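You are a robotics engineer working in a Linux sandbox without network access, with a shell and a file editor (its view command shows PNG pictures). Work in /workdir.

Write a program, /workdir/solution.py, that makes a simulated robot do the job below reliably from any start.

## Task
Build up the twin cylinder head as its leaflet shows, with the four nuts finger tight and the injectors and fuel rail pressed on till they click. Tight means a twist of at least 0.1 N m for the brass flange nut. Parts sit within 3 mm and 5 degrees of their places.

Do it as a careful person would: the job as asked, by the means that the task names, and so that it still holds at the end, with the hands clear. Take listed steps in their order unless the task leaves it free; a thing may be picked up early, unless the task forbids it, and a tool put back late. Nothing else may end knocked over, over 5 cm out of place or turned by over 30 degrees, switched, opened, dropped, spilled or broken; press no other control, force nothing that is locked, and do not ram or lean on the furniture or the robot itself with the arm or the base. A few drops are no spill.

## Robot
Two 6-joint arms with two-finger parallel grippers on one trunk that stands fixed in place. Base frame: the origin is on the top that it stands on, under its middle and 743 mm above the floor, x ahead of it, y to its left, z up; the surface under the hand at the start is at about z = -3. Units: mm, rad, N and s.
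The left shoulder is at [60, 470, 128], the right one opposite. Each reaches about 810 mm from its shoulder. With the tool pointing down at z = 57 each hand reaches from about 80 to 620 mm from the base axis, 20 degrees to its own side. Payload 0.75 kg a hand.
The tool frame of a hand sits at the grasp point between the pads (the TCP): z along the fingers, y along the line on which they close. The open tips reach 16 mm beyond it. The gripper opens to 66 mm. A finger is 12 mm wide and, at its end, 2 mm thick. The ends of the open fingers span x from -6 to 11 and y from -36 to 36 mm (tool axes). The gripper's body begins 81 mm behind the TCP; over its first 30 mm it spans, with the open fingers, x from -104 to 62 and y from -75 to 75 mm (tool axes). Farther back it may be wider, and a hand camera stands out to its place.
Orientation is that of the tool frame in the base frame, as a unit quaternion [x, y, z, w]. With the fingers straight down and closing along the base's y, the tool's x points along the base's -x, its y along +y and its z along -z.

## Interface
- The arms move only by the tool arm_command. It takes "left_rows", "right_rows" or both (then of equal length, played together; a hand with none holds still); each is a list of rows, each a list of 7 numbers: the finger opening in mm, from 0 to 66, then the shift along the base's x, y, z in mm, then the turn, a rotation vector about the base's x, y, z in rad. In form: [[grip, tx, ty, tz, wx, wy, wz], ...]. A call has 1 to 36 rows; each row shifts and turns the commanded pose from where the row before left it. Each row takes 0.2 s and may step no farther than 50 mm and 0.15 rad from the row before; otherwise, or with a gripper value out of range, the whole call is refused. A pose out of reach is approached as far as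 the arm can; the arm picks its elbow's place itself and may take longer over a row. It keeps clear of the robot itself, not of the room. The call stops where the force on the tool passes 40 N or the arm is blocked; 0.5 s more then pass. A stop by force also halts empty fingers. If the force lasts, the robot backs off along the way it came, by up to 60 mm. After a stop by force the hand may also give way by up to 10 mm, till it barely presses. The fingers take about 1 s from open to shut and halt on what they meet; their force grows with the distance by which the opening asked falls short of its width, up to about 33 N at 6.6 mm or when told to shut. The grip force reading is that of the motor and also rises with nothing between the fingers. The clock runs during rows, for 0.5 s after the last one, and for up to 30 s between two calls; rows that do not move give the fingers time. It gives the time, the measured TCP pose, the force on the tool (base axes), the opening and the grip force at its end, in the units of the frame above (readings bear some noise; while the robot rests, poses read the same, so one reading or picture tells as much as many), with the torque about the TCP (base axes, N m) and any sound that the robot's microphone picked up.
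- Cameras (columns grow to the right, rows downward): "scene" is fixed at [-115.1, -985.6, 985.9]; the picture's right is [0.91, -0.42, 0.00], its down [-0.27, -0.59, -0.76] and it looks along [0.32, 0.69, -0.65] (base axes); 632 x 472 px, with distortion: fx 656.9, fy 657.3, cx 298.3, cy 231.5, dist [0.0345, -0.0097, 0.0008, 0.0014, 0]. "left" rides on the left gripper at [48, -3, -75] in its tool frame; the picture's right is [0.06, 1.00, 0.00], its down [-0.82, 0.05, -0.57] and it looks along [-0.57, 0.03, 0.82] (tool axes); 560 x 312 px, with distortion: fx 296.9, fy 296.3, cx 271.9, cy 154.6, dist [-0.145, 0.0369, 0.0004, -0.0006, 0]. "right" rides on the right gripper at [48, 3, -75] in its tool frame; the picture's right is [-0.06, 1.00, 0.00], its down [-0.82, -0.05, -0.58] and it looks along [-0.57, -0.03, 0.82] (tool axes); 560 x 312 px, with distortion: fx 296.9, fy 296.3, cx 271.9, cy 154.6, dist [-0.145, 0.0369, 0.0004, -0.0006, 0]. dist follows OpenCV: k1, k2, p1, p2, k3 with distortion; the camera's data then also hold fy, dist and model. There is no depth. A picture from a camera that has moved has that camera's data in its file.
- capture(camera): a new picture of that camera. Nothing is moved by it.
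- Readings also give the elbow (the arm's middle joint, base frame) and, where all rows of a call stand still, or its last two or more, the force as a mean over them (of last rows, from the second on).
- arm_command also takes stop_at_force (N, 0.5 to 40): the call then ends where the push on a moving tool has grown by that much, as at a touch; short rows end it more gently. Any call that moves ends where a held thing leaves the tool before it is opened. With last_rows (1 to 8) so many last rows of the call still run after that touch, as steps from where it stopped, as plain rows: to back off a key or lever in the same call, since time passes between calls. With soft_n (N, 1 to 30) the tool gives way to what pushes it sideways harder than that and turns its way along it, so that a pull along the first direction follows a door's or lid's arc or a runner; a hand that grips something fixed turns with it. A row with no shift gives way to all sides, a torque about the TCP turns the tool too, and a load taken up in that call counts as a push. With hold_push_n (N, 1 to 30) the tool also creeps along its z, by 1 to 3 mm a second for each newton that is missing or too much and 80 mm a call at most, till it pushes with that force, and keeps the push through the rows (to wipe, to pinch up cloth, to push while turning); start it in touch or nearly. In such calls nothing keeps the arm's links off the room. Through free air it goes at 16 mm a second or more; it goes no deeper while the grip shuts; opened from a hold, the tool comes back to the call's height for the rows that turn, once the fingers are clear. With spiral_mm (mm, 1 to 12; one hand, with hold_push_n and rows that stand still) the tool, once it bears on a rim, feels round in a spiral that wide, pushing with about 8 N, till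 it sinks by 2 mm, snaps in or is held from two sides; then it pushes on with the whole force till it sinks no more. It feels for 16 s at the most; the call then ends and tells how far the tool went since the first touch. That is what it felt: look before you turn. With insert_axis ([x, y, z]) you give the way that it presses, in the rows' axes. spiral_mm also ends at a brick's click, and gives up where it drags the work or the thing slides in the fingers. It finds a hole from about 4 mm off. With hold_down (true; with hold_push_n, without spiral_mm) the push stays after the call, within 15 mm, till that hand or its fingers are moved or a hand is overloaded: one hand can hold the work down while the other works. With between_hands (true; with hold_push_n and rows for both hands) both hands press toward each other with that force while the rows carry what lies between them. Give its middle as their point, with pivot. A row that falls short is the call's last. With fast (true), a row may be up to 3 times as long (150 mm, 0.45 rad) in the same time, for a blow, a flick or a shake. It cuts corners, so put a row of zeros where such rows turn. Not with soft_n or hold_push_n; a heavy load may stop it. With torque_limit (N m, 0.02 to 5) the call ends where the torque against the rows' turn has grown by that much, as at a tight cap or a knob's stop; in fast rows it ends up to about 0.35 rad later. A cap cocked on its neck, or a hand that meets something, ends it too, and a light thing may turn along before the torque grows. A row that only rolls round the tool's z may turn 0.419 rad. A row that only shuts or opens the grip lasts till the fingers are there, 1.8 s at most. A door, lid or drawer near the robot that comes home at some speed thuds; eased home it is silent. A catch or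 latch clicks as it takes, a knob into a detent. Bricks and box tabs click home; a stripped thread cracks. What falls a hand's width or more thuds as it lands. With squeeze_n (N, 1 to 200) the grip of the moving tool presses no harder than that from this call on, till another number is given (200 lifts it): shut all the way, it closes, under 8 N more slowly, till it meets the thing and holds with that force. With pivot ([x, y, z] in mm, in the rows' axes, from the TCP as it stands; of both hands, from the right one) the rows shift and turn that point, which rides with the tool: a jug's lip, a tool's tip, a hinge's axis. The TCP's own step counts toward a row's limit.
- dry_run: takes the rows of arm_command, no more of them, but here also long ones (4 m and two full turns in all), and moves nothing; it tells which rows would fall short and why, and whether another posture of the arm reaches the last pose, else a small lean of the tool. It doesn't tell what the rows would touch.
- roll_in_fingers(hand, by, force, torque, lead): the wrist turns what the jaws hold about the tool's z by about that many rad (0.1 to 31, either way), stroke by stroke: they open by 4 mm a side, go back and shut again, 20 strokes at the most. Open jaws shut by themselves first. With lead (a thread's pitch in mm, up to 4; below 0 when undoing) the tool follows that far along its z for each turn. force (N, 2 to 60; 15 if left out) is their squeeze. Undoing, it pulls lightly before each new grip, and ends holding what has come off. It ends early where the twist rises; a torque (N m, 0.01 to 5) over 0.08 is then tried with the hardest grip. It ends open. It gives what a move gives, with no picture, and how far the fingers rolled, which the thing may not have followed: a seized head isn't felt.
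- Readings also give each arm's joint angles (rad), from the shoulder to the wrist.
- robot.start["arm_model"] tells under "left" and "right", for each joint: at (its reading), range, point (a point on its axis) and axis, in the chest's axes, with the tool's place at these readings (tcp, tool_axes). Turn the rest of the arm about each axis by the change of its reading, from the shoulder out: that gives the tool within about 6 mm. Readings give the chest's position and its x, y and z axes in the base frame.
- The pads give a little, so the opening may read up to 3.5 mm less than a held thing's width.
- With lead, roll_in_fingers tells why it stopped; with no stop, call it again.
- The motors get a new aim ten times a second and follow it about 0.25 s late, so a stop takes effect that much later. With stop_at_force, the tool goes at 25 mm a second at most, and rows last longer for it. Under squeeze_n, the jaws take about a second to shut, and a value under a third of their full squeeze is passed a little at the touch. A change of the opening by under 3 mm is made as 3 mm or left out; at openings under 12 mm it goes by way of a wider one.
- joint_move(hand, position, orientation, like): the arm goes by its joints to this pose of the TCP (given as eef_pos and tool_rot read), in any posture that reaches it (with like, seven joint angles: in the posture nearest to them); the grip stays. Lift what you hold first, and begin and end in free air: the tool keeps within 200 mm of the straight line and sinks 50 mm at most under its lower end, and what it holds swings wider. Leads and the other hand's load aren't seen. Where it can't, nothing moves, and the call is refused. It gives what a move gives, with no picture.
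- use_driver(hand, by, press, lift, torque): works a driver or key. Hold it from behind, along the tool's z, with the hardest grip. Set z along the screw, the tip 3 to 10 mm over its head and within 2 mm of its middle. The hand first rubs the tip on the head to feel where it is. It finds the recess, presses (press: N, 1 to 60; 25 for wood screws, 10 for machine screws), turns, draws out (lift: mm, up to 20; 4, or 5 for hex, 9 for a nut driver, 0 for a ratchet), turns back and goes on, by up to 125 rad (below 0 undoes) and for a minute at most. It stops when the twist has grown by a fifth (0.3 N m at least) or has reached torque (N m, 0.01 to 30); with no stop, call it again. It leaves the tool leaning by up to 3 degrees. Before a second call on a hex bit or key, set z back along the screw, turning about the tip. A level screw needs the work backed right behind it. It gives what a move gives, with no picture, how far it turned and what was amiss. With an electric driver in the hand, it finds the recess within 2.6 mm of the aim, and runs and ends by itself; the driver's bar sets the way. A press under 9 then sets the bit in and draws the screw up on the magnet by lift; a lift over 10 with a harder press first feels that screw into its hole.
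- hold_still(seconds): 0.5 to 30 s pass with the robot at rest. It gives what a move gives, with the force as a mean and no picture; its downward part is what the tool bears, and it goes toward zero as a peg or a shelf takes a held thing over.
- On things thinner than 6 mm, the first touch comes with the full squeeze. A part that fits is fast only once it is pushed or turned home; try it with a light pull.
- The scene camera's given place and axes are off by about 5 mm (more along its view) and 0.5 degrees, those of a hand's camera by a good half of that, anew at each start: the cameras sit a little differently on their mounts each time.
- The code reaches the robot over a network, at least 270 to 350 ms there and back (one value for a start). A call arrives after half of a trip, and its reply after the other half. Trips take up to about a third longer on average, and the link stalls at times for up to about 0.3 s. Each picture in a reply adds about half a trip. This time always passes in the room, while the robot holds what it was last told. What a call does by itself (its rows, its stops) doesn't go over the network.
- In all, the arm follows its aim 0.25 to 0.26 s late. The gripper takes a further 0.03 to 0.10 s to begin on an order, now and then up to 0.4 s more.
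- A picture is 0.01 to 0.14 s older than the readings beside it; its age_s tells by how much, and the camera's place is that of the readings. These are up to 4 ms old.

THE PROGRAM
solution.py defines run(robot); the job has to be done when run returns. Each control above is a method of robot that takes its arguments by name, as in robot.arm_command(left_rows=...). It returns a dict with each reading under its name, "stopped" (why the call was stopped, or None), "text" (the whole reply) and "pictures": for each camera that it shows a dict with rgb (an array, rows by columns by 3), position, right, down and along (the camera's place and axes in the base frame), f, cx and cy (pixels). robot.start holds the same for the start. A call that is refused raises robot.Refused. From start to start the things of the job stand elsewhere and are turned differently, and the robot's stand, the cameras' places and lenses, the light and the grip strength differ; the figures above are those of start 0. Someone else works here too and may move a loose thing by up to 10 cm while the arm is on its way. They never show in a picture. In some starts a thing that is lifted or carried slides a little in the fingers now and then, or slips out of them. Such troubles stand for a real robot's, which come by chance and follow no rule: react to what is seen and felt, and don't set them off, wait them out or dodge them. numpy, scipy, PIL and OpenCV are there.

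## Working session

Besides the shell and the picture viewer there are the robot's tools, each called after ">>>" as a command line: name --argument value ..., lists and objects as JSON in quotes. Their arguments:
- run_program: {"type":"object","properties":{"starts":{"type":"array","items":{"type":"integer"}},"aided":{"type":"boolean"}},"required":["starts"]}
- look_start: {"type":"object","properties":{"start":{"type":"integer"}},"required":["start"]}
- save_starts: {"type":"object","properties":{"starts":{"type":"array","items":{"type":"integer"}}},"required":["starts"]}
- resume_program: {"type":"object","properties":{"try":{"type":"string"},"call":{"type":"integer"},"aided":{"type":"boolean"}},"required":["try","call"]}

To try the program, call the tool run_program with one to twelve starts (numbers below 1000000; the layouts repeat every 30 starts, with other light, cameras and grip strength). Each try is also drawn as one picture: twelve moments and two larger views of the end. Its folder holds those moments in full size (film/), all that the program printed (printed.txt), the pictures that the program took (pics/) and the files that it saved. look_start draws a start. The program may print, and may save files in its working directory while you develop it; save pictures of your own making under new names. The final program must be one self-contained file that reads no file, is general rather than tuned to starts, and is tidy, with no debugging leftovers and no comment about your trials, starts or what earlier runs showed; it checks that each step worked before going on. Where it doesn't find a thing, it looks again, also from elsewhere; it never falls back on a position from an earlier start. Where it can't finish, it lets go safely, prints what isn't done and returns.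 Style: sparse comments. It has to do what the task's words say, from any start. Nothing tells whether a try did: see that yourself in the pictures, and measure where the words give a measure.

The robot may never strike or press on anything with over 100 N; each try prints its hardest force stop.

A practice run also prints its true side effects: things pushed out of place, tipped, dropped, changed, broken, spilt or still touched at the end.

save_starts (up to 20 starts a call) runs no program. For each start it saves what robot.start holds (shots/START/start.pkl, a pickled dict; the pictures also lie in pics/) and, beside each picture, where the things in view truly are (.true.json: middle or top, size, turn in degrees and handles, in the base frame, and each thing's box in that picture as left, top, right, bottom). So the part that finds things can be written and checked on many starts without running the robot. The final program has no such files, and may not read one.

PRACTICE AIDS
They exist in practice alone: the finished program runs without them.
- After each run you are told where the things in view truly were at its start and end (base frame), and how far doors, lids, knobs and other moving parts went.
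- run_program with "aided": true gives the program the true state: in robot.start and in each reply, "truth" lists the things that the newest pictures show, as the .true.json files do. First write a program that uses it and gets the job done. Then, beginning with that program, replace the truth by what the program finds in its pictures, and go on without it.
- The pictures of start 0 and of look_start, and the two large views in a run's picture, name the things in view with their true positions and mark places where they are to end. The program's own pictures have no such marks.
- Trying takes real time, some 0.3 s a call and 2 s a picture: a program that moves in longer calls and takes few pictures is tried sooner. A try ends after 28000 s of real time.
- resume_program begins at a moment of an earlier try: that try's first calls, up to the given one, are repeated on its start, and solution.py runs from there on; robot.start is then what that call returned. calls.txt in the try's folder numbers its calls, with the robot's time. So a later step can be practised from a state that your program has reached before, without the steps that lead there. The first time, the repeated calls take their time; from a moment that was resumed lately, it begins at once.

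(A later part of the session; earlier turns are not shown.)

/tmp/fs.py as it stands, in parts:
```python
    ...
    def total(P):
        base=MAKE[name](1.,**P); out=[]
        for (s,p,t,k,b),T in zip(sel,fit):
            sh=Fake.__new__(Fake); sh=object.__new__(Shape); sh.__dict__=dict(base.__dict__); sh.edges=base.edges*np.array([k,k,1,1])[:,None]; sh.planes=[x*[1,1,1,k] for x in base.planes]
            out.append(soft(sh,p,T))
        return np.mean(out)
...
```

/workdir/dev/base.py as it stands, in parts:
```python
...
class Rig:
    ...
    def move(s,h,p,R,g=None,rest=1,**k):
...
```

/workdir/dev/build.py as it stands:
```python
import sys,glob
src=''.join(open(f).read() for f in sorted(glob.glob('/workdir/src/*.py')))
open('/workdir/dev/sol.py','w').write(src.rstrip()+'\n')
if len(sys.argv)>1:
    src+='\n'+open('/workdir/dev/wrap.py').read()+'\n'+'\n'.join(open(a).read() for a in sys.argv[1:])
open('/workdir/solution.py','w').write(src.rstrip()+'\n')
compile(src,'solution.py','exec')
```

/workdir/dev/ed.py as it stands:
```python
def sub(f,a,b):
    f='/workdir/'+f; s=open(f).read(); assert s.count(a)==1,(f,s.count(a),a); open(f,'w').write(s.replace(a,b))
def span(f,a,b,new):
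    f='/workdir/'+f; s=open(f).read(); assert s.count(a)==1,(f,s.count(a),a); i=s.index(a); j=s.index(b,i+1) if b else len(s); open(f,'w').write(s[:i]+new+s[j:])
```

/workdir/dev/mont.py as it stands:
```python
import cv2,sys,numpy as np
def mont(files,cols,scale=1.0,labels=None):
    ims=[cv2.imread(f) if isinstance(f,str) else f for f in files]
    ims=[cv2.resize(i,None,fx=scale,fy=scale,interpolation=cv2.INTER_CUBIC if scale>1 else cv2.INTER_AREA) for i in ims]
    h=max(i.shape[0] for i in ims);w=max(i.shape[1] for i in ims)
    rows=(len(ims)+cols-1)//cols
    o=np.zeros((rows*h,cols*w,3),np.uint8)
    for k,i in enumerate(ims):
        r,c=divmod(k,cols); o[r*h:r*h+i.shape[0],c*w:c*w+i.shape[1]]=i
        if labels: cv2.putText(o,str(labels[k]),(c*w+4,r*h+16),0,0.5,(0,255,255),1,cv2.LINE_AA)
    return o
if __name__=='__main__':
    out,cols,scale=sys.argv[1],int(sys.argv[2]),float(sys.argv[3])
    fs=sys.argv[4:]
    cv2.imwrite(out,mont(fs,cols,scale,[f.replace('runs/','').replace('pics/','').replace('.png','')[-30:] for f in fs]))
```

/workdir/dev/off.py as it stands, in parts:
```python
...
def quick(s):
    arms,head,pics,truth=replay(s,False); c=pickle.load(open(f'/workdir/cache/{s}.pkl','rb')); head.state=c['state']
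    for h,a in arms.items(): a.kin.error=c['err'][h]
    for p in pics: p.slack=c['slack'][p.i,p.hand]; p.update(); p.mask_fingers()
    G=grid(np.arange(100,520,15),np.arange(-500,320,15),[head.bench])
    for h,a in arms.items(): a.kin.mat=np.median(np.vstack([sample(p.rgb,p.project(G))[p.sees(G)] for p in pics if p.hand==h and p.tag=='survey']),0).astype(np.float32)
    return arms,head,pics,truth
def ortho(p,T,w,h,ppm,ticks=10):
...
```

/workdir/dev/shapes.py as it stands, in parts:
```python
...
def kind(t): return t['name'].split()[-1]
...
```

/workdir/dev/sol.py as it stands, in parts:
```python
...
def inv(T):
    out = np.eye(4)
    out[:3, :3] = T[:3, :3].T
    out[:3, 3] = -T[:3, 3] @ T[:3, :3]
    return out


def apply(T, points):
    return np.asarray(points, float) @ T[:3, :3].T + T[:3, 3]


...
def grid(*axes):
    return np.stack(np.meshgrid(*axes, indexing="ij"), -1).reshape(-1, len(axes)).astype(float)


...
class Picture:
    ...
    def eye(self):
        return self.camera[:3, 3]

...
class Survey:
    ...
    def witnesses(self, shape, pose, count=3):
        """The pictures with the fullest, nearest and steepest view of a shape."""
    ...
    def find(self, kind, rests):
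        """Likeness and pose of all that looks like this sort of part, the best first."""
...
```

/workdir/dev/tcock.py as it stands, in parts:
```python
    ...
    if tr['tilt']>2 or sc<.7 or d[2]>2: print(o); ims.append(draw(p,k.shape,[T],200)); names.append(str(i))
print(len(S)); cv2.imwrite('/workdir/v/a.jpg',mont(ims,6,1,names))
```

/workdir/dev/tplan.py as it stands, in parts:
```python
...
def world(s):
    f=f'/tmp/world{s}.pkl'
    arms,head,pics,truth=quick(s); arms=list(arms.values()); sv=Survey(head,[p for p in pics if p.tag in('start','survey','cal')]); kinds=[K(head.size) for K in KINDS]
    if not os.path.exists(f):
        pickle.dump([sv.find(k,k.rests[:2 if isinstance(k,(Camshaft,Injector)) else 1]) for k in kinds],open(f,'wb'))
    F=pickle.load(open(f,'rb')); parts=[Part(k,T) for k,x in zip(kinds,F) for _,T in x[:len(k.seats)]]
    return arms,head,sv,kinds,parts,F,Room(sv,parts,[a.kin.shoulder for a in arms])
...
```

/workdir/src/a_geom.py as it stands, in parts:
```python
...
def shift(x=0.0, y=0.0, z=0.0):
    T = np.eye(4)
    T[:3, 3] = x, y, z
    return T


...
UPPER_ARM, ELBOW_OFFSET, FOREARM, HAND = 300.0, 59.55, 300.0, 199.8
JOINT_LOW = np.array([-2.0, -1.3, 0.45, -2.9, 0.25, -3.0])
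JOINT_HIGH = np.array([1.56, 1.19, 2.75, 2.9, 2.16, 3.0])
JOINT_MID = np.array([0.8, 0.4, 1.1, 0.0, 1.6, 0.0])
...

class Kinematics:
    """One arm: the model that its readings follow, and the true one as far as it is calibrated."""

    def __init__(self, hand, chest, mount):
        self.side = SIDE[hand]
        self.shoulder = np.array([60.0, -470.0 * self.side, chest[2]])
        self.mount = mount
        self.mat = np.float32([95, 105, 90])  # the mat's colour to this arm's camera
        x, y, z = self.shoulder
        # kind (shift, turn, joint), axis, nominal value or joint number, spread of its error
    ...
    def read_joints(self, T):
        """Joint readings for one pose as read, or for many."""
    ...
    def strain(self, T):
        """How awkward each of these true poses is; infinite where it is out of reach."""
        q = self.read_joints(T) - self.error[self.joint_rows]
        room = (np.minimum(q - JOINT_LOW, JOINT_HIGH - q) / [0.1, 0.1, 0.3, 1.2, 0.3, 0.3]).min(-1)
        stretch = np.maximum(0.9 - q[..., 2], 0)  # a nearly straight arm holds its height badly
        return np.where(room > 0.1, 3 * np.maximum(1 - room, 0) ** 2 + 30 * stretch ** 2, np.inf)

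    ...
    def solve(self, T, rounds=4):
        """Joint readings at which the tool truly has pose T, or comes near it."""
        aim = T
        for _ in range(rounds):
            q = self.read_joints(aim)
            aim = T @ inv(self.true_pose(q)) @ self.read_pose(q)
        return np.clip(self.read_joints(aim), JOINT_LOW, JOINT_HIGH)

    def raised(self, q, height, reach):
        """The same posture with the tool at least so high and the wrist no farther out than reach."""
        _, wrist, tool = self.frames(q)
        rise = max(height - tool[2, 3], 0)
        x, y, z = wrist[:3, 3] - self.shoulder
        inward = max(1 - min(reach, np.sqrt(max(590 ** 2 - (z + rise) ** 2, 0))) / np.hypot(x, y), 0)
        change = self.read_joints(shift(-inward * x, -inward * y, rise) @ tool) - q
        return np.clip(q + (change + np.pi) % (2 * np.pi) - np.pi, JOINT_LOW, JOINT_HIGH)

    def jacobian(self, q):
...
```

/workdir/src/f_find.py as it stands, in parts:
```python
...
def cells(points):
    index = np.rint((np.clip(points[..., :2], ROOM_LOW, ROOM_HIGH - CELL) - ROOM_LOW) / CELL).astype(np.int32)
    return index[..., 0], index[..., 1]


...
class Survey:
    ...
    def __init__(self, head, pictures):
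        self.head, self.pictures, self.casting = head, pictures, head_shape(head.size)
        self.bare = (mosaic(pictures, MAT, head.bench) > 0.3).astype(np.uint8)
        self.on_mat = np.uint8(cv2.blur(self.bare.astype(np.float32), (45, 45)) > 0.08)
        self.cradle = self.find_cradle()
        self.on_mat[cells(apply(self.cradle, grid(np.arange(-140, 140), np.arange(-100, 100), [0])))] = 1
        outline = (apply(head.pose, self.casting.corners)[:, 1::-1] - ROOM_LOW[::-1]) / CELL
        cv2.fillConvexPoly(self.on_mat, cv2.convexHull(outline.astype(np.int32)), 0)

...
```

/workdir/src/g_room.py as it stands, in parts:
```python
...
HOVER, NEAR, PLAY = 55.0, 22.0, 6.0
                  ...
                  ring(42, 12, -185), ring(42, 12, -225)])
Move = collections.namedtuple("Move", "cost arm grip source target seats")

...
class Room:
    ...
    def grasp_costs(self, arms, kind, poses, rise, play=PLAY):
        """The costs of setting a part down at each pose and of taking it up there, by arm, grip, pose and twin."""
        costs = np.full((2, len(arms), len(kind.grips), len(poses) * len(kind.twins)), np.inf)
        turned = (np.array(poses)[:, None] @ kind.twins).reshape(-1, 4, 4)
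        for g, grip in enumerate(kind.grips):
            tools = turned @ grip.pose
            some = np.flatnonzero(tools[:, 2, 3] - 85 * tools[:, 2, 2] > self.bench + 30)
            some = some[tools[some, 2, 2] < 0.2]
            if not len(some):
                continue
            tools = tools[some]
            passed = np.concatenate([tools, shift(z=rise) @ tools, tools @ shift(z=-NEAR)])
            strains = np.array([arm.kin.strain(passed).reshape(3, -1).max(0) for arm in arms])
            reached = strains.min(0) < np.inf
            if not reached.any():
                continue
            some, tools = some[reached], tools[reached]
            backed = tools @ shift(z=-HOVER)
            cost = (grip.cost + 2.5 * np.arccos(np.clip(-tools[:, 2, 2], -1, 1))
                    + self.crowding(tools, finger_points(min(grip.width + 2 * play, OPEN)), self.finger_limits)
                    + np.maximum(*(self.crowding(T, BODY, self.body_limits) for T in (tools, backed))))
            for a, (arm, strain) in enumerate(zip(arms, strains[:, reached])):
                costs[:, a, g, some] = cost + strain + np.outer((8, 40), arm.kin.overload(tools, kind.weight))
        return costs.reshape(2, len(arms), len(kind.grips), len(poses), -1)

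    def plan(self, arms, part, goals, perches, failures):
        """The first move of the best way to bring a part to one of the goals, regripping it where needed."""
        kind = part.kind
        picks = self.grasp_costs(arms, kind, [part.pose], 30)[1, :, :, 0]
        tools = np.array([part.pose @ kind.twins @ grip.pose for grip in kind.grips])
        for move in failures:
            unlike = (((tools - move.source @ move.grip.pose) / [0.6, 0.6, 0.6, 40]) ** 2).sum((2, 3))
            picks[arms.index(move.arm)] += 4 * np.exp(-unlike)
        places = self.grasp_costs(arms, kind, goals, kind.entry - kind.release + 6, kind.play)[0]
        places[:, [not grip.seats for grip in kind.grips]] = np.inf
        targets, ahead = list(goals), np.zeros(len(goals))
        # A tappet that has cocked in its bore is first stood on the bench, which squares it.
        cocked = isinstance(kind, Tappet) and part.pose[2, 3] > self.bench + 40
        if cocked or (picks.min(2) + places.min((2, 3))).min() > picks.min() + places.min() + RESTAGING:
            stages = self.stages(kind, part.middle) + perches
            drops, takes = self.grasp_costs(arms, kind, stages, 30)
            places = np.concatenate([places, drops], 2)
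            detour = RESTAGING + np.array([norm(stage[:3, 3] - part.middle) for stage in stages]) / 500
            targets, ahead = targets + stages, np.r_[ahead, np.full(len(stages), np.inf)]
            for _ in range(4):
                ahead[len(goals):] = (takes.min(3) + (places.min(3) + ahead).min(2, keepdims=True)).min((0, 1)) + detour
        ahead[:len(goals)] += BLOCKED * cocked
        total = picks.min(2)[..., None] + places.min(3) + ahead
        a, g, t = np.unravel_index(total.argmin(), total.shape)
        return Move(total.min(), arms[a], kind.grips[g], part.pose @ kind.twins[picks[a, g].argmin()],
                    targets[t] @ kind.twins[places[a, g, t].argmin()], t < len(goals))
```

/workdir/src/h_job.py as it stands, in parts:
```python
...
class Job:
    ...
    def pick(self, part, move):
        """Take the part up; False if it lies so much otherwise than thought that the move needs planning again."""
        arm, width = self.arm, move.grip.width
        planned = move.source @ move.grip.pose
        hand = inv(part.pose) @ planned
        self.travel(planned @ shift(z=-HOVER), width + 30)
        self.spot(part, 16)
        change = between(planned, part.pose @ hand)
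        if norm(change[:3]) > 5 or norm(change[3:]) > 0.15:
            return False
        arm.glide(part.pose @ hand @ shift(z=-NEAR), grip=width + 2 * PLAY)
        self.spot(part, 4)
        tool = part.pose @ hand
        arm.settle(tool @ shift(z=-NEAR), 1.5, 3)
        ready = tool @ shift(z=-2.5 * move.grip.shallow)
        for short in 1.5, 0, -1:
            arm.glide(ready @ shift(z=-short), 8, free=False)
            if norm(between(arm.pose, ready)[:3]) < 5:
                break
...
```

View /workdir/start0/pics/000_scene.png

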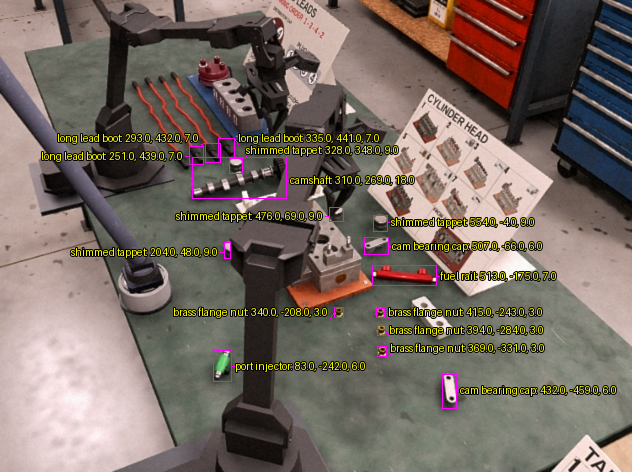

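```bash
cd /workdir; cat > /tmp/e.py <<'EOF'
import sys; sys.path.insert(0,'/workdir/dev')
from ed import *
sub('src/a_geom.py','JOINT_HIGH = np.array([1.56,','JOINT_HIGH = np.array([1.9,')
sub('src/a_geom.py','''class Kinematics:
''','''def joint_high(q):
    """Upper limits of the joints; stretched out, an arm must stop short of the trunk."""
    reach = ELBOW_OFFSET * np.cos(q[..., 1]) + UPPER_ARM * np.sin(q[..., 1]) + FOREARM * np.sin(q[..., 1] + q[..., 2])
    return JOINT_HIGH - np.multiply.outer(np.interp(reach, (330, 420), (0, 0.34)), np.eye(6)[0])


class Kinematics:
''')
sub('src/a_geom.py','q - JOINT_LOW, JOINT_HIGH - q)','q - JOINT_LOW, joint_high(q) - q)')
sub('src/a_geom.py','''        return np.clip(self.read_joints(aim), JOINT_LOW, JOINT_HIGH)
''','''        q = self.read_joints(aim)
        return np.clip(q, JOINT_LOW, joint_high(q))
''')
sub('src/a_geom.py','''        return np.clip(q + (change + np.pi) % (2 * np.pi) - np.pi, JOINT_LOW, JOINT_HIGH)
''','''        q = q + (change + np.pi) % (2 * np.pi) - np.pi
        return np.clip(q, JOINT_LOW, joint_high(q))
''')
sub('src/g_room.py','''            passed = np.concatenate([tools, shift(z=rise) @ tools, tools @ shift(z=-NEAR)])
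''','''            withdrawn = tools.copy()
            withdrawn[:, :2, 3] -= NEAR * tools[:, :2, 2]
            passed = np.concatenate([tools, shift(z=rise) @ tools, withdrawn])
''')
EOF
python3 /tmp/e.py && python3 dev/build.py dev/full.py && cd dev && (python3 tplan.py 'range(0,30,2)' fue nut > /tmp/p0.txt & python3 tplan.py 'range(1,30,2)' fue nut > /tmp/p1.txt; wait; cat /tmp/p0.txt /tmp/p1.txt | sort -n | sed 's/ T[0-9./]*//g'); cat off.py | head -60
```

```text
0 nut R8L0 R8L0 R0 R5 | fue R7 2s
1 nut L4 R7L0 R0 R0 | fue R14L5 2s
2 nut L0 L0 R0 R0 | fue R18L5 2s
3 nut L0 R8L0 R0 R0 | fue R15L6 3s
4 nut L1 R7L0 R4 R10R0 | fue R6 2s
5 nut L0 R8L0 R0 R1 | fue L12 2s
6 nut R7L0 R8L0 R0 R13R0 | fue R15R5 3s
7 nut L0 L1 R0 L14R0 | fue L13L5 2s
8 nut R0 R0 R0 R5 | fue R4 0s
9 nut R0 R1 R5 R9R0 | fue R4 1s
10 nut R0 R4 R9R0 R11R0 | fue R6 1s
11 nut R0 R0 R1 R1 | fue R4 0s
12 nut L0 R8L0 R0 L11R0 | fue R8 2s
13 nut R0 R0 R0 R2 | fue R4 0s
14 nut R0 R0 R1 R2 | fue R5 1s
15 nut R0 R2 R9R0 R10R0 | fue R11 2s
16 nut L0 R7L0 R1 R10R0 | fue R8 3s
17 nut L0 L2 R0 R1 | fue R17R5 2s
18 nut L0 L0 R0 R2 | fue R7 1s
19 nut R7L0 R8L0 R2 R5 | fue R7 3s
20 nut L3 R8L0 R0 R0 | fue R9 1s
21 nut R7L0 R7L0 R0 R1 | fue R13L5 3s
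22 nut L0 R8L0 R0 R0 | fue R5 1s
23 nut L0 L0 R0 R0 | fue R13L5 2s
24 nut R1 R5 R1 R10R0 | fue R13R5 2s
25 nut R8L0 R8L0 R2 R16R1 | fue R8 3s
26 nut R7L0 R8L0 R0 R14R5 | fue R13L5 3s
27 nut R0 R0 R1 R5 | fue R6 0s
28 nut R0 R1 R1 R2 | fue R5 1s
29 nut R0 R1 R0 R0 | fue R7 0s
import sys,glob,pickle,os; sys.path.insert(0,'/workdir/dev')
from sol import *
from mont import mont
np.set_printoptions(precision=2,suppress=True,linewidth=200)
def runof(s): return sorted(glob.glob(f'/workdir/runs/01[3-6]_start{s}'))[-1]
def unpack(p): return {**p,'rgb':cv2.imdecode(p['rgb'],1)[...,::-1]}
class Fake: pass
def replay(run,calibrate=True):
    run=runof(run) if isinstance(run,int) else '/workdir/runs/'+run
    L=pickle.load(open(run+'/log.pkl','rb')); r=Fake(); r.start=dict(L[0][2]); r.start['pictures']={c:unpack(p) for c,p in r.start['pictures'].items()}
    arms={h:Arm(r,h) for h in SIDE}; pics=[]; truth=[]
    for i,(n,k,rep,tag) in enumerate(L):
        if 'left_finger_gap' in rep: st=rep
        for c,p in rep['pictures'].items():
            if c in arms:
                P=Picture(unpack(p),arms[c].kin,st[c+'_finger_gap']); P.i=i; P.hand=c; P.tag=tag.get('tag','start' if i==0 else ''); P.info=tag; P.truth=rep.get('truth'); pics.append(P)
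        if i<84:
          for t in rep.get('truth') or []:
            if not any(o['name']==t['name'] and norm(np.subtract(o['centre'],t['centre']))<4 for o in truth): truth.append(t)
    head=Head()
    if calibrate:
      for h,a in arms.items():
        own=[p for p in pics if p.hand==h]; sv=[p for p in own if p.tag in('start','survey')]
        head.tips[a.kin]=(sv[0],finger_tips(sv))
        for p in sv: head.observe(p,True)
        head.adjust(4)
        for p in own:
            if p.tag=='cal': head.observe(p,True)
        head.adjust(3)
        for p in own:
            if p.tag in('start','survey','cal'): head.observe(p)
        head.adjust(3)
      for p in pics: p.update(); p.mask_fingers()
    return arms,head,pics,truth
def quick(s):
    arms,head,pics,truth=replay(s,False); c=pickle.load(open(f'/workdir/cache/{s}.pkl','rb')); head.state=c['state']
    for h,a in arms.items(): a.kin.error=c['err'][h]
    for p in pics: p.slack=c['slack'][p.i,p.hand]; p.update(); p.mask_fingers()
    G=grid(np.arange(100,520,15),np.arange(-500,320,15),[head.bench])
    for h,a in arms.items(): a.kin.mat=np.median(np.vstack([sample(p.rgb,p.project(G))[p.sees(G)] for p in pics if p.hand==h and p.tag=='survey']),0).astype(np.float32)
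    return arms,head,pics,truth
def ortho(p,T,w,h,ppm,ticks=10):
    g=grid((np.arange(int(h*ppm))[::-1]+.5)/ppm-h/2,(np.arange(int(w*ppm))+.5)/ppm-w/2,[0])[:,[1,0,2]]
    uv=p.project(apply(T,g)).astype(np.float32).reshape(int(h*ppm),int(w*ppm),2)
    im=cv2.remap(np.ascontiguousarray(p.rgb[...,::-1]),uv,None,cv2.INTER_CUBIC)
    im=(255*(im/255)**.75).astype(np.uint8)
    if ticks:
        for x in range(-int(w/2/ticks)*ticks,int(w/2)+1,ticks):
            for y in range(-int(h/2/ticks)*ticks,int(h/2)+1,ticks): cv2.circle(im,(int((x+w/2)*ppm),int((h/2-y)*ppm)),2 if x%50==0 and y==0 else 1,(255,255,0),-1)
    return im
```

```bash
cd /workdir/dev; cat > /tmp/t.py <<'EOF'
import sys; sys.path.insert(0,'/workdir/dev')
from tplan import *
arms,head,pics,truth=quick(8)
print([(t['name'][-6:],np.round(t['centre'])) for t in truth if 'cap' in t['name']])
arms,head,sv,kinds,parts,F,room=world(8)
print([(round(s,2),T[:3,3].round()) for s,T in F[2][:5]])
print([(round(s,2),T[:3,3].round()) for s,T in sv.find(kinds[2],kinds[2].rests[:1])[:5]])
arms,head,sv,kinds,parts,F,room=world(17)
p=[p for p in parts if p.kind is kinds[4]]
for x in p: print(apply(inv(head.pose),x.middle)/head.size, (inv(head.pose)@x.pose)[:3,:3].round(2))
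x=p[1]
P=sv.witnesses(x.kind.shape,x.pose)
cv2.imwrite('/workdir/v/a.jpg',np.hstack([ortho(q,shift(*x.middle),120,120,2.5,0) for q in P]))
EOF
python3 /tmp/t.py
```

```text
[('ng cap', array([ 360., -385.,    1.])), ('ng cap', array([ 294., -459.,    1.]))]
[(np.float64(0.91), array([ 364., -382.,   -7.])), (np.float64(0.41), array([46.,  4., -7.])), (np.float64(0.38), array([243.,  80.,  -7.])), (np.float64(0.3), array([319., 581.,  -7.])), (np.float64(0.3), array([  82., -762.,   -7.]))]
[(np.float64(0.91), array([ 364., -382.,   -7.])), (np.float64(0.41), array([46.,  4., -7.])), (np.float64(0.38), array([243.,  80.,  -7.])), (np.float64(0.3), array([319., 581.,  -7.])), (np.float64(0.3), array([  82., -762.,   -7.]))]
[  53.97 -201.37  -70.01] [[ 0.83  0.    0.55]
 [ 0.55 -0.   -0.83]
 [-0.    1.   -0.  ]]
[ 90.69   6.06 -69.92] [[ 0.99  0.   -0.16]
 [-0.16 -0.   -0.99]
 [-0.    1.   -0.  ]]
```

View /workdir/v/a.jpg

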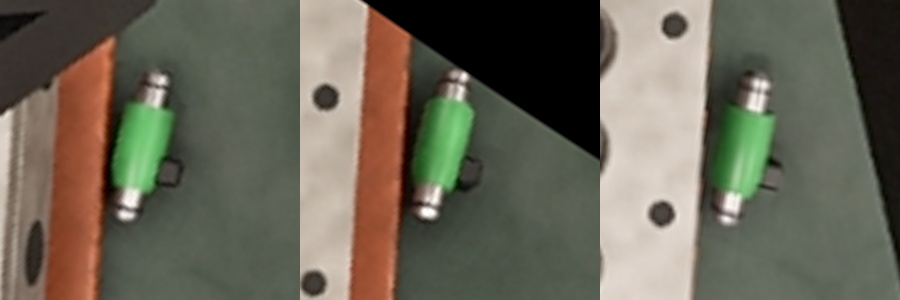

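```bash
cd /workdir; cat > /tmp/e.py <<'EOF'
import sys; sys.path.insert(0,'/workdir/dev')
from ed import *
sub('src/g_room.py','"cost arm grip source target seats"','"cost arm grip opening source target seats"')
sub('src/g_room.py','''        picks = self.grasp_costs(arms, kind, [part.pose], 30)[1, :, :, 0]
''','''        wide, narrow = (self.grasp_costs(arms, kind, [part.pose], 30, play)[1, :, :, 0] for play in (PLAY, PLAY / 2))
        picks = np.minimum(wide, narrow + 8)
''')
span('src/g_room.py','''        return Move(total.min()''',None,'''        grip, twin = kind.grips[g], picks[a, g].argmin()
        opening = grip.width + (PLAY if narrow[a, g, twin] + 8 < wide[a, g, twin] else 2 * PLAY)
        return Move(total.min(), arms[a], grip, opening, part.pose @ kind.twins[twin],
                    targets[t] @ kind.twins[places[a, g, t].argmin()], t < len(goals))

''')
sub('src/h_job.py','''        arm, width = self.arm, move.grip.width
        planned = move.source @ move.grip.pose
''','''        arm, planned = self.arm, move.source @ move.grip.pose
''')
sub('src/h_job.py','shift(z=-HOVER), width + 30)','shift(z=-HOVER), move.grip.width + 30)')
sub('src/h_job.py','shift(z=-NEAR), grip=width + 2 * PLAY)','shift(z=-NEAR), grip=move.opening)')
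sub('src/f_find.py','''        outline = (apply(head.pose, self.casting.corners)''','''        self.on_mat[cells(grid(np.arange(-50, 50), np.arange(-50, 50)))] = 0  # the trunk's foot
        outline = (apply(head.pose, self.casting.corners)''')
EOF
python3 /tmp/e.py && python3 dev/build.py dev/full.py && cd dev && python3 tplan.py '[17,18,2]'
```

```text
17 tap L7R0 L2 L1 L0 | cam L2(g7 T11.0/11.0) | cap R2 R2 | nut R1 L0 R1 R1 | inj R14L1 R39R12R1 | fue R17R5 17s
18 tap L7R0 L1 L0 L12L0 | cam L2(g6 T11.0/11.0) | cap R10L0 R17 | nut L0 L0 R0 R2 | inj R22R12L1 R19R1 | fue R7 21s
2 tap L0 L0 L0 L2 | cam L0(g10 T11.0/11.0) | cap R9L0 R11 | nut L0 L0 R0 R0 | inj R22L12L1 R23R13L1 | fue R18L5 18s
```

>>> run_program --starts '[137,133,128,146]' --aided true

```text
start 137: the program ran to its end; ended at 1695 s after 894 calls; force stops 0; side effects: none; picture: runs/033_start137/film.png
truly, at the start (base frame, mm): shimmed tappet middle [452.0, 95.0, 11.0], turned 86.0 degrees; shimmed tappet middle [395.0, 382.0, 11.0], turned -98.0 degrees; shimmed tappet middle [399.0, 87.0, 11.0], turned 97.0 degrees; shimmed tappet middle [165.0, 288.0, 11.0], turned -3.0 degrees; camshaft middle [360.0, 170.0, 35.0], turned 177.0 degrees; cam bearing cap middle [219.0, -326.0, 7.0], turned -29.0 degrees; cam bearing cap middle [455.0, -211.0, 7.0], turned -65.0 degrees; brass flange nut middle [99.0, -44.0, 5.0], turned 139.0 degrees; brass flange nut middle [277.0, -230.0, 5.0], turned 144.0 degrees; brass flange nut middle [279.0, -471.0, 5.0], turned 168.0 degrees; port injector middle [391.0, -51.0, 7.0], turned -13.0 degrees; port injector middle [345.0, -242.0, 7.0], turned 29.0 degrees; fuel rail middle [370.0, -512.0, 8.0], turned 121.0 degrees; cylinder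 head leaflet middle [626.0, -72.0, 130.0], turned -93.0 degrees; long lead boot middle [271.0, 429.0, 9.0], turned -3.0 degrees
truly, at the end (base frame, mm): shimmed tappet middle [310.0, 2.0, 71.0], turned -3.0 degrees; shimmed tappet middle [308.0, -33.0, 71.0], turned 99.0 degrees; shimmed tappet middle [305.0, -72.0, 71.0], turned -175.0 degrees; camshaft middle [307.0, -34.0, 98.0], turned -93.0 degrees; cam bearing cap middle [312.0, 35.0, 107.0], turned 87.0 degrees; cam bearing cap middle [301.0, -139.0, 107.0], turned 87.0 degrees; brass flange nut middle [280.0, -138.0, 122.0], turned -94.0 degrees; brass flange nut middle [333.0, 33.0, 122.0], turned 102.0 degrees; brass flange nut middle [322.0, -141.0, 122.0], turned -171.0 degrees; brass flange nut middle [290.0, 36.0, 122.0], turned -87.0 degrees; port injector middle [231.0, -85.0, 56.0], turned -93.0 degrees; port injector middle [235.0, -11.0, 56.0], turned -94.0 degrees; fuel rail middle [237.0, -48.0, 90.0], turned 87.0 degrees; long lead boot middle [313.0, 435.0, 9.0], turned -3.0 degrees; long lead boot middle [271.0, 429.0, 9.0], turned -3.0 degrees; long lead boot middle [229.0, 440.0, 9.0], turned -3.0 degrees
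The cylinder head is built up.

start 133: the program ran to its end; ended at 1554 s after 806 calls; force stops 0; side effects: none; picture: runs/033_start133/film.png
truly, at the start (base frame, mm): shimmed tappet middle [202.0, 210.0, 4.0], turned -49.0 degrees; shimmed tappet middle [87.0, -78.0, 4.0], turned 64.0 degrees; shimmed tappet middle [191.0, 85.0, 4.0], turned -151.0 degrees; shimmed tappet middle [163.0, 28.0, 4.0], turned 30.0 degrees; camshaft middle [474.0, 125.0, 13.0], turned 91.0 degrees; cam bearing cap middle [450.0, -293.0, 0.0], turned 136.0 degrees; cam bearing cap middle [226.0, -298.0, 0.0], turned -80.0 degrees; brass flange nut middle [508.0, -436.0, -3.0], turned -91.0 degrees; brass flange nut middle [221.0, -411.0, -3.0], turned -111.0 degrees; brass flange nut middle [155.0, -86.0, -3.0], turned -33.0 degrees; brass flange nut middle [353.0, -378.0, -3.0], turned 132.0 degrees; port injector middle [114.0, -314.0, 0.0], turned 117.0 degrees; port injector middle [210.0, -215.0, 0.0], turned -19.0 degrees; fuel rail middle [388.0, -498.0, 1.0], turned -92.0 degrees; long lead boot middle [306.0, 336.0, 2.0], turned 0.0 degrees; long lead boot middle [264.0, 328.0, 2.0], turned 0.0 degrees
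truly, at the end (base frame, mm): shimmed tappet middle [326.0, -97.0, 64.0], turned -158.0 degrees; shimmed tappet middle [326.0, -132.0, 64.0], turned 174.0 degrees; shimmed tappet middle [325.0, -171.0, 64.0], turned -24.0 degrees; shimmed tappet middle [325.0, -206.0, 64.0], turned 155.0 degrees; camshaft middle [326.0, -134.0, 92.0], turned -90.0 degrees; cam bearing cap middle [324.0, -239.0, 101.0], turned 89.0 degrees; cam bearing cap middle [326.0, -64.0, 101.0], turned 90.0 degrees; brass flange nut middle [305.0, -64.0, 116.0], turned 115.0 degrees; brass flange nut middle [346.0, -239.0, 116.0], turned -97.0 degrees; brass flange nut middle [347.0, -64.0, 116.0], turned -18.0 degrees; brass flange nut middle [303.0, -239.0, 116.0], turned -81.0 degrees; port injector middle [252.0, -114.0, 49.0], turned -90.0 degrees; port injector middle [251.0, -188.0, 49.0], turned -92.0 degrees; fuel rail middle [256.0, -151.0, 83.0], turned 90.0 degrees; long lead boot middle [306.0, 336.0, 2.0], turned 0.0 degrees; long lead boot middle [264.0, 328.0, 2.0], turned 0.0 degrees
The cylinder head is built up.

start 128: the program ran to its end; ended at 1706 s after 936 calls; force stops 0; side effects: none; picture: runs/033_start128/film.png
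truly, at the start (base frame, mm): shimmed tappet middle [470.0, -91.0, 5.0], turned -121.0 degrees; shimmed tappet middle [373.0, 268.0, 5.0], turned -86.0 degrees; shimmed tappet middle [144.0, 204.0, 5.0], turned -49.0 degrees; shimmed tappet middle [301.0, 259.0, 5.0], turned -80.0 degrees; camshaft middle [368.0, 90.0, 30.0], turned -176.0 degrees; cam bearing cap middle [360.0, -385.0, 1.0], turned -152.0 degrees; cam bearing cap middle [294.0, -459.0, 1.0], turned 9.0 degrees; brass flange nut middle [176.0, -60.0, -1.0], turned -148.0 degrees; brass flange nut middle [510.0, -171.0, -1.0], turned 147.0 degrees; brass flange nut middle [470.0, -281.0, -1.0], turned -172.0 degrees; brass flange nut middle [417.0, -320.0, -1.0], turned -81.0 degrees; port injector middle [264.0, -311.0, 1.0], turned -121.0 degrees; port injector middle [595.0, -329.0, 1.0], turned 85.0 degrees; fuel rail middle [473.0, -484.0, 3.0], turned 162.0 degrees; long lead boot middle [286.0, 347.0, 2.0], turned 4.0 degrees; long lead boot middle [245.0, 337.0, 2.0], turned 4.0 degrees
truly, at the end (base frame, mm): shimmed tappet middle [348.0, -193.0, 67.0], turned 129.0 degrees; shimmed tappet middle [342.0, -117.0, 67.0], turned 149.0 degrees; shimmed tappet middle [340.0, -81.0, 67.0], turned 123.0 degrees; shimmed tappet middle [345.0, -157.0, 67.0], turned -60.0 degrees; camshaft middle [342.0, -117.0, 95.0], turned -86.0 degrees; cam bearing cap middle [338.0, -47.0, 105.0], turned 93.0 degrees; cam bearing cap middle [350.0, -226.0, 105.0], turned 94.0 degrees; brass flange nut middle [359.0, -46.0, 120.0], turned -128.0 degrees; brass flange nut middle [372.0, -225.0, 120.0], turned 97.0 degrees; brass flange nut middle [315.0, -49.0, 120.0], turned 7.0 degrees; brass flange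 nut middle [328.0, -228.0, 120.0], turned 48.0 degrees; port injector middle [265.0, -104.0, 52.0], turned -88.0 degrees; port injector middle [606.0, -320.0, 1.0], turned 86.0 degrees; fuel rail middle [473.0, -484.0, 3.0], turned 162.0 degrees; long lead boot middle [286.0, 347.0, 2.0], turned 4.0 degrees; long lead boot middle [245.0, 337.0, 2.0], turned 4.0 degrees
Stopped (injector: the fingers didn't close on it squarely). Not fitted: 1 x injector, 1 x fuel rail.

start 146: the program ran to its end; ended at 1615 s after 847 calls; force stops 5, the hardest at 44 N; side effects: none; picture: runs/033_start146/film.png
truly, at the start (base frame, mm): shimmed tappet middle [372.0, 453.0, 6.0], turned -39.0 degrees; shimmed tappet middle [624.0, 378.0, 6.0], turned 46.0 degrees; shimmed tappet middle [522.0, 339.0, 6.0], turned -46.0 degrees; shimmed tappet middle [355.0, 528.0, 6.0], turned 120.0 degrees; camshaft middle [444.0, 145.0, 15.0], turned -90.0 degrees; cam bearing cap middle [469.0, -72.0, 3.0], turned 148.0 degrees; cam bearing cap middle [527.0, 23.0, 3.0], turned 4.0 degrees; brass flange nut middle [378.0, -87.0, 0.0], turned -58.0 degrees; brass flange nut middle [549.0, -299.0, 0.0], turned 153.0 degrees; brass flange nut middle [342.0, -128.0, 0.0], turned -28.0 degrees; brass flange nut middle [258.0, -276.0, 0.0], turned -31.0 degrees; port injector middle [533.0, -196.0, 3.0], turned -8.0 degrees; port injector middle [87.0, -67.0, 3.0], turned 34.0 degrees; fuel rail middle [394.0, -248.0, 4.0], turned 33.0 degrees; tail lamp leaflet middle [388.0, -780.0, 121.0], turned -87.0 degrees; long lead boot middle [261.0, 563.0, 4.0], turned 3.0 degrees
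truly, at the end (base frame, mm): shimmed tappet middle [356.0, 69.0, 68.0], turned 175.0 degrees; shimmed tappet middle [352.0, 145.0, 68.0], turned 170.0 degrees; shimmed tappet middle [354.0, 109.0, 68.0], turned -119.0 degrees; camshaft middle [354.0, 107.0, 96.0], turned -87.0 degrees; cam bearing cap middle [349.0, 178.0, 105.0], turned 94.0 degrees; cam bearing cap middle [360.0, 1.0, 105.0], turned 93.0 degrees; brass flange nut middle [382.0, 2.0, 120.0], turned -123.0 degrees; brass flange nut middle [339.0, -1.0, 120.0], turned 90.0 degrees; brass flange nut middle [328.0, 176.0, 120.0], turned 43.0 degrees; brass flange nut middle [371.0, 179.0, 120.0], turned -23.0 degrees; port injector middle [533.0, -196.0, 3.0], turned -8.0 degrees; port injector middle [278.0, 122.0, 53.0], turned -88.0 degrees; fuel rail middle [394.0, -248.0, 4.0], turned 33.0 degrees; long lead boot middle [303.0, 574.0, 4.0], turned 3.0 degrees; long lead boot middle [261.0, 563.0, 4.0], turned 3.0 degrees; long lead boot middle [219.0, 569.0, 4.0], turned 3.0 degrees
Stopped (injector: the fingers didn't get round it). Not fitted: 1 x injector, 1 x fuel rail.
```

```bash
cd /workdir; python3 dev/sm.py 033 | cut -c1-2200
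```

```text
033_start128 [345.0 -136.0 69.8 4.3 95.1] pics 26 missing [0, 0, 0, 0, 0, 0]
 80 tap: R1g1 m.45/z1/r1(0) | 106 tap: L7g0s [111 spot : it wasn't where it should be] seek0 L8g0s R0g0 ~ m.53/z1/r0(0) | 169 tap: L8g0s R0g0 m.44/z1/r1(0) | 215 tap: L8g1s R0g0 ~ m.47/z1/r1(0) | 264 cam: L8g11s R0g11 m.59/z-1/r1(2) | 315 cap: R0g20 ~ m.56/z-1/r2(0) | 342 cap: R0g20 ~ ~ m.64/z-1/r0(0) | 371 nut: R0g0 | 462 nut: R0g0 | 555 nut: R0g0 | 647 nut: R5g0 | 729 inj: R12g135s R1g2 snap m.59/z1/r0(0) | 787 inj: R19g129s [795 grasp : the fingers didn't close on it ] R20g126s [811 grasp : the fingers didn't close on it ] R23g128s [825 grasp : the fingers didn't close on it ] R30g166s [840 grasp : the fingers didn't close on it ] R31g167s [853 grasp : the fingers didn't close on it ] R38g164s 877F 883F 890F 898F [900 lower : it wouldn't go into its place] R42g164s [918 grasp : the fingers didn't close on it ] R37g165s [931 grasp : the fingers didn't close on it ] [935 install : injector: the fingers didn't ] end 936 t1705 r1289
033_start133 [326.3 -152.8 66.1 -0.4 92.6] pics 25 missing [0, 0, 0, 0, 0, 0]
 80 tap: R0g0 m.50/z1/r0(0) | 104 tap: R0g0 m.50/z2/r0(0) | 126 tap: R1g0 m.50/z2/r0(0) | 150 tap: L7g0s R0g0 [171 spot : it wasn't where it should be] seek0 R1g2 m.53/z2/r1(0) | 205 cam: L17g12s L8g11s L9g11s R0g11 R1g9 m.50/z-1/r1(2) | 277 cap: R1g20 m.60/z-0/r1(0) | 302 cap: R2g20 m.64/z-0/r1(0) | 325 nut: R0g0 | 411 nut: R0g0 | 492 nut: R0g0 | 572 nut: R2g1 | 654 inj: R13g139s R1g2 snap m.58/z1/r0(0) | 713 inj: R22g115s R1g2 snap m.54/z2/r0(0) | 768 fue: R4g67 ~ m.75/z2/r0(0) snap m.83/z1/r0(0) end 806 t1554 r1186
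033_start137 [298.8 -56.6 72.9 -3.8 92.0] pics 27 missing [0, 0, 0, 0, 0, 0]
 80 tap: L7g0s R0g0 m.51/z2/r0(0) | 131 tap: L2g2 ~ m.47/z1/r1(0) | 161 tap: L1g2 m.43/z1/r1(0) | 185 tap: L0g0 m.39/z1/r0(0) | 212 cam: L2g7 m.49/z-1/r7(7) [247 inspect : it doesn't sit right] R0g11 m.49/z-1/r0(0) | 283 cap: R2g22 ~ m.55/z-1/r1(0) | 305 cap: R2g23 ~ m.77/z-0/r1(0) | 335 nut: R1g0 | 423 nut: L1g0 L0g0 | 524 nut: R1g0 | 614 nut: R1g0 | 704 inj: R14g139s L1g2 snap m.66/z1/r2(0) | 762 inj: R39g101s R12g137s R1g3 snap m.47/z1/r1(0) | 830 fue: R17g66s R5g63 ~ m.74/z2/r2(0) snap m.72/z1/r0(0) end 894 t1695 r1281
033_start146 [356.5 86.7 69.0 3.3 94.2] pics 26 missing [0, 0, 0, 0, 0, 0]
 82 tap: L0g0 m.46/z1/r0(0) | 106 tap: L0g0 m.46/z1/r1(0) | 130 tap: L1g0 m.42/z1/r1(0) | 152 tap: L2g2 m.39/z2/r0(0) | 180 cam: L4g13 ~ m.42/z-1/r1(2) | 213 cap: R9g20s L0g20 m.59/z-1/r1(0) | 258 cap: L8g14 m.69/z-1/r2(0) | 284 nut: R7g0s L0g0 | 381 nut: R8g0s L0g0 | 485 nut: R0g0 561!   6 (right ) force on tool passed its limit at 44 | 572 nut: R8g0 595!   2 (right ) held thing left tool [595 start_nut : it slipped out of the finge] | 671 inj: R12g132s 694F 702F 713F L1g2 snap m.62/z0/r0(0) | 751 inj: R15g132s 760!   4 (right ) force on tool passed its limit at 40 [760 pick : the fingers didn't get round it] R15g135s [771 pick : the fingers didn't get round it] R17g139s [784 pick : the fingers didn't get round it] R19g134s [796 pick : the fingers didn't get round it] R21g133s 808!   4 (right ) force on tool passed its limit at 40 [808 pick : the fingers didn't get round it] R21g141s [819 pick : the fingers didn't get round it] R23g132s 830!   4 (right ) force on tool passed its limit at 40 831!   5 (right ) force on tool passed its limit at 41 [831 pick : the fingers didn't get round it] R23g140s [842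 pick : the fingers didn't get round it] [846 install : injector: the fingers didn't ] end 847 t1615 r1227
```

```bash
cd /workdir; cat dev/lg.sh dev/jl.py dev/rp.py; awk -F'[][ ]' '$2>=787 && $2<=812' runs/033_start128/dev.txt | cut -c1-200; python3 dev/jl.py 033_start128 right 788 797; awk -F'[][ ]' '$2>=751 && $2<=772' runs/033_start146/dev.txt | cut -c1-200;  python3 dev/jl.py 033_start146 right 752 772
```

```text
#!/bin/bash
# lg.sh RUN 'from regex' ['to regex'] : part of dev.txt
awk -v a="$2" -v b="${3:-NEVER}" '$0~a{on=1} on&&$0~b{exit} on' /workdir/runs/$1/dev.txt | sed -E 's/^\[([0-9]+) t=([0-9]+) r=[0-9]+\]/\1/; s/truth-mine/tm/; s/-?\b0\.0\b/0/g' | cut -c1-170
# joint log: jl.py RUN hand from to [truth name]
import sys; sys.path.insert(0,'/workdir/dev')
from rp import *
run,h,a,b=sys.argv[1:5]; L=load(run); CK=pickle.load(open(glob.glob('/workdir/runs/'+run)[0]+'/ckpt.pkl','rb'))
kin=Kinematics(h,next(e for e in L if e)[2]['chest position'],np.eye(4))
I=lambda v:' '.join(str(int(round(x))) for x in v)
for i in range(int(a),min(int(b),len(L))):
    r=L[i][2]
    if h+'_rows' not in L[i][1]: continue
    q=np.delete(r[h+'_joint angles'],2); rows=np.array(L[i][1][h+'_rows']); T=kin.read_pose(q)
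    tr=sorted([t for t in r.get('truth') or [] if len(sys.argv)>5 and sys.argv[5] in t['name']],key=lambda t:norm(t['centre']-T[:3,3]))[:1]
    print(i,f"t{r['t']:.1f} n{len(rows)} g{rows[0,0]:.0f}/{r[h+'_finger_gap']} d[{I(rows[:,1:4].sum(0))}] p[{I(T[:3,3])}] q[{I(1e3*q)}] lag[{I(1e3*(q-CK[i]['arms'][h=='right']['aim'])) if i in CK else ''}] F[{I(r[h+'_force'])}]",(r['stopped'] or '')[8:17],*[f"tr[{I(t['centre'])}] {t['tilt']} {t['yaw']:.0f}" for t in tr])
# replay helpers for full runs: pics(run) -> {call: Picture with .info}
import sys,glob,pickle; sys.path.insert(0,'/workdir/dev')
from sol import *
from mont import mont
np.set_printoptions(precision=2,suppress=True,linewidth=200)
class K: pass
_kinds={}
def kind_of(name,size):
    key=(name,round(size,3))
    if key not in _kinds: _kinds[key]=globals()[name](size)
    return _kinds[key]
def load(run): return pickle.load(open(glob.glob('/workdir/runs/'+run)[0]+'/log.pkl','rb'))
def pic(L,i):
    name,args,r,info=L[i]; d=dict(r['pictures'][args['camera']]); d['rgb']=cv2.imdecode(d['rgb'],1)[...,::-1]
    p=Picture(d); p.kin=K(); p.kin.mat=info['mat']; p.camera,p.tool,p.gap=info['camera'],info['tool'],info['gap']; p.mask_fingers(); p.info=info; p.truth=r.get('truth')
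    if 'kind' in info: p.kind=kind_of(info['kind'],info['size']); p.pose=info['pose']
    return p
def draw(p,shape,poses,size=400,pad=25):
    uv=p.project(apply(poses[-1],shape.corners)); lo=np.clip(uv.min(0)-pad,0,[550,300]).astype(int); hi=np.clip(uv.max(0)+pad,lo+8,[560,312]).astype(int)
    sc=size/max(hi-lo); im=cv2.resize(np.ascontiguousarray(p.rgb[lo[1]:hi[1],lo[0]:hi[0],::-1]),None,fx=sc,fy=sc,interpolation=cv2.INTER_CUBIC); im=(255*(im/255)**.7).astype(np.uint8)
    for T,col in zip(poses[::-1],[(255,255,0),(255,0,255)]):
        for u in (p.project(apply(T,shape.seen_edges(p,T)[0]))-lo+.5)*sc-.5: cv2.circle(im,tuple(np.clip(u,-999,9999).round().astype(int).tolist()),1 if size>250 else 0,col,-1)
    return im
if __name__=='__main__':
    cols,size=int(sys.argv[1]),int(sys.argv[2]); ims,names=[],[]
    for a in sys.argv[3:]:
        if '_' in a: L=load(a); continue
        p=pic(L,int(a)); names.append(a+' '+p.info['tag'])
        ims.append(draw(p,p.kind.shape,[p.pose],size) if 'kind' in p.info else cv2.resize((255*(p.rgb[...,::-1]/255)**.7).astype(np.uint8),None,fx=size/560,fy=size/560,interpolation=cv2.INTER_AREA))
    cv2.imwrite('/workdir/v/a.jpg',mont(ims,cols,1,names))
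[787 t=1441 r=1107]  misfit 0.59 [0.1 0.1 0.6] [0.0 0.1 0.0] truth-mine [-2.1 -0.3 -0.7] tilt 0 yaw -88.0
[787 t=1441 r=1107] DONE injector
[787 t=1441 r=1107] == install injector [-75.0 -40.0 -51.7]
[787 t=1441 r=1109] plan right cost 19 grip 129 from [597.9 -325.5 3.2] stage [276.7 -179.3 22.5]
[789 t=1448 r=1113]  spot 0.26 [-0.4 0.1 -0.6] z -0.8 truth-mine [-2.4 -3.6 -1.6] tilt 90 yaw 85.0
[791 t=1451 r=1114]  spot 0.32 [1.1 -0.1 -0.2] z -1.0 truth-mine [-3.5 -3.4 -1.4] tilt 90 yaw 85.0
[795 t=1457 r=1119] SETBACK in grasp : the fingers didn't close on it squarely
[799 t=1463 r=1125] plan right cost 20 grip 126 from [598.5 -325.6 2.4] stage [276.7 -179.3 22.5]
[801 t=1472 r=1130]  spot 0.44 [1.0 4.4 -0.5] z -1.5 truth-mine [-2.6 -3.8 -0.9] tilt 90 yaw 84.0
[803 t=1475 r=1131]  spot 0.45 [-0.3 -0.1 0.5] z -0.9 truth-mine [-2.3 -3.7 -1.4] tilt 90 yaw 84.0
[811 t=1485 r=1139] SETBACK in grasp : the fingers didn't close on it squarely
788 t1448.4 n19 g58/57.8 d[300 -200 -83] p[553 -330 60] q[368 340 1824 -546 464 780] lag[1 -19 -7 2 3 -2] F[0 1 2] 
790 t1450.7 n5 g40/39.8 d[24 4 -26] p[575 -328 27] q[375 471 1731 -651 482 949] lag[-1 -16 4 2 0 -4] F[-4 -2 1] 
792 t1453.0 n5 g40/39.6 d[14 -2 -16] p[587 -328 12] q[363 529 1693 -675 454 974] lag[3 -18 5 0 6 4] F[-6 -3 3] 
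793 t1454.2 n1 g40/39.6 d[1 0 -1] p[588 -328 11] q[363 534 1688 -677 454 976] lag[2 -18 5 -2 5 4] F[-6 -2 4] 
794 t1455.5 n1 g0/18.7 d[0 0 0] p[588 -328 10] q[363 536 1688 -682 450 977] lag[2 -16 5 -7 1 5] F[-5 -1 2] 
795 t1457.3 n1 g40/40.6 d[0 0 0] p[589 -329 11] q[360 534 1688 -677 452 970] lag[-1 -18 5 -2 3 -2] F[0 0 0] 
796 t1458.3 n1 g40/40.6 d[0 -1 8] p[588 -329 11] q[360 534 1688 -674 452 965] lag[0 0 0 3 0 -5] F[-2 0 1] 
[751 t=1424 r=1109]  misfit 0.62 [-0.2 0.1 0.5] [0.1 -0.2 0.3] truth-mine [-1.6 1.8 1.0] tilt 0 yaw -88.0
[751 t=1424 r=1109] DONE injector
[751 t=1424 r=1109] == install injector [-75.0 -40.0 -51.7]
[751 t=1424 r=1111] plan right cost 15 grip 132 from [532.2 -199.1 3.0] stage [288.1 45.0 22.1]
[754 t=1436 r=1117]  spot 0.56 [0.2 0.3 -0.3] z -0.4 truth-mine [0.6 2.8 0.3] tilt 90 yaw -8.0
[756 t=1438 r=1119]  spot 0.52 [0.1 1.3 -0.2] z -0.6 truth-mine [0.5 1.5 0.5] tilt 90 yaw -8.0
[760 t=1445 r=1123]   ! {'stopped': 'stopped in row 4 (right hand): the force on the tool passed its limit at 40 N (the readings are from after the stop)'}
[760 t=1445 r=1123] SETBACK in pick : the fingers didn't get round it
[764 t=1451 r=1128] plan right cost 15 grip 135 from [532.5 -197.5 2.5] stage [288.1 45.0 22.1]
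[766 t=1459 r=1133]  spot 0.58 [-0.0 -0.9 -0.1] z -0.7 truth-mine [0.5 2.4 0.6] tilt 90 yaw -8.0
[768 t=1462 r=1134]  spot 0.60 [-0.3 -0.0 -0.1] z -0.8 truth-mine [0.8 2.4 0.7] tilt 90 yaw -8.0
[771 t=1468 r=1138] SETBACK in pick : the fingers didn't get round it
753 t1436.0 n17 g58/58.0 d[203 161 -274] p[527 -251 59] q[171 525 1604 951 993 -1803] lag[1 -19 -6 -2 4 2] F[1 0 1] 
755 t1438.3 n5 g40/40.1 d[9 27 -21] p[533 -227 34] q[222 588 1592 1007 904 -1822] lag[-2 -19 6 -1 3 1] F[-4 -1 1] 
757 t1439.9 n1 g40/40.1 d[-5 1 -5] p[534 -225 33] q[223 593 1592 1023 904 -1833] lag[-2 -17 -8 2 4 -2] F[1 0 2] 
758 t1441.8 n5 g40/42.4 d[6 15 -10] p[535 -221 28] q[232 607 1585 1031 892 -1836] lag[-23 -45 20 -7 23 -6] F[-21 -20 17] 
759 t1443.4 n4 g40/42.8 d[0 1 -1] p[535 -220 28] q[234 609 1581 1026 894 -1836] lag[-23 -46 18 -13 27 -5] F[-25 -21 19] 
760 t1445.1 n4 g40/40.7 d[0 1 -1] p[534 -220 28] q[232 611 1578 1025 902 -1838] lag[0 -9 -1 2 0 0] F[-5 -3 5] in row 4 
761 t1446.3 n1 g40/39.7 d[1 0 6] p[536 -221 28] q[230 611 1576 1026 899 -1836] lag[-2 0 -2 1 -3 2] F[2 0 -1] 
762 t1447.5 n1 g47/46.7 d[0 0 0] p[536 -221 28] q[230 611 1576 1026 899 -1836] lag[-2 0 -2 1 -3 2] F[0 -1 0] 
763 t1449.4 n5 g47/46.7 d[-2 -17 23] p[535 -235 47] q[201 560 1599 1011 927 -1831] lag[2 18 -7 2 -4 -2] F[4 1 -2] 
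764 t1451.2 n5 g63/62.7 d[-5 -23 22] p[531 -257 68] q[154 503 1618 977 984 -1817] lag[2 21 -8 1 -3 -1] F[4 0 -1] 
765 t1459.4 n27 g58/57.8 d[0 15 -25] p[530 -246 59] q[225 515 1552 766 958 1539] lag[-4 -17 5 2 5 -3] F[-5 -1 0] 
767 t1461.9 n5 g40/39.7 d[2 20 -27] p[531 -227 32] q[265 578 1541 791 901 1525] lag[-2 -20 8 0 4 -1] F[-4 -2 0] 
769 t1464.4 n5 g40/42.4 d[2 12 -17] p[533 -222 25] q[274 599 1527 792 890 1513] lag[-18 -43 11 -11 28 -15] F[-24 -18 18] 
770 t1466.0 n4 g40/42.6 d[0 1 -1] p[533 -222 26] q[274 600 1524 791 894 1510] lag[-20 -46 10 -13 34 -18] F[-25 -20 20] 
771 t1467.7 n4 g40/42.2 d[0 1 -1] p[533 -222 26] q[274 600 1524 792 895 1508] lag[-21 -48 11 -13 37 -19] F[-21 -20 21] 
```

```bash
cd /workdir; python3 dev/rp.py 3 330 033_start128 789 791 803 033_start146 754 756 768
```

```text
(no output)
```

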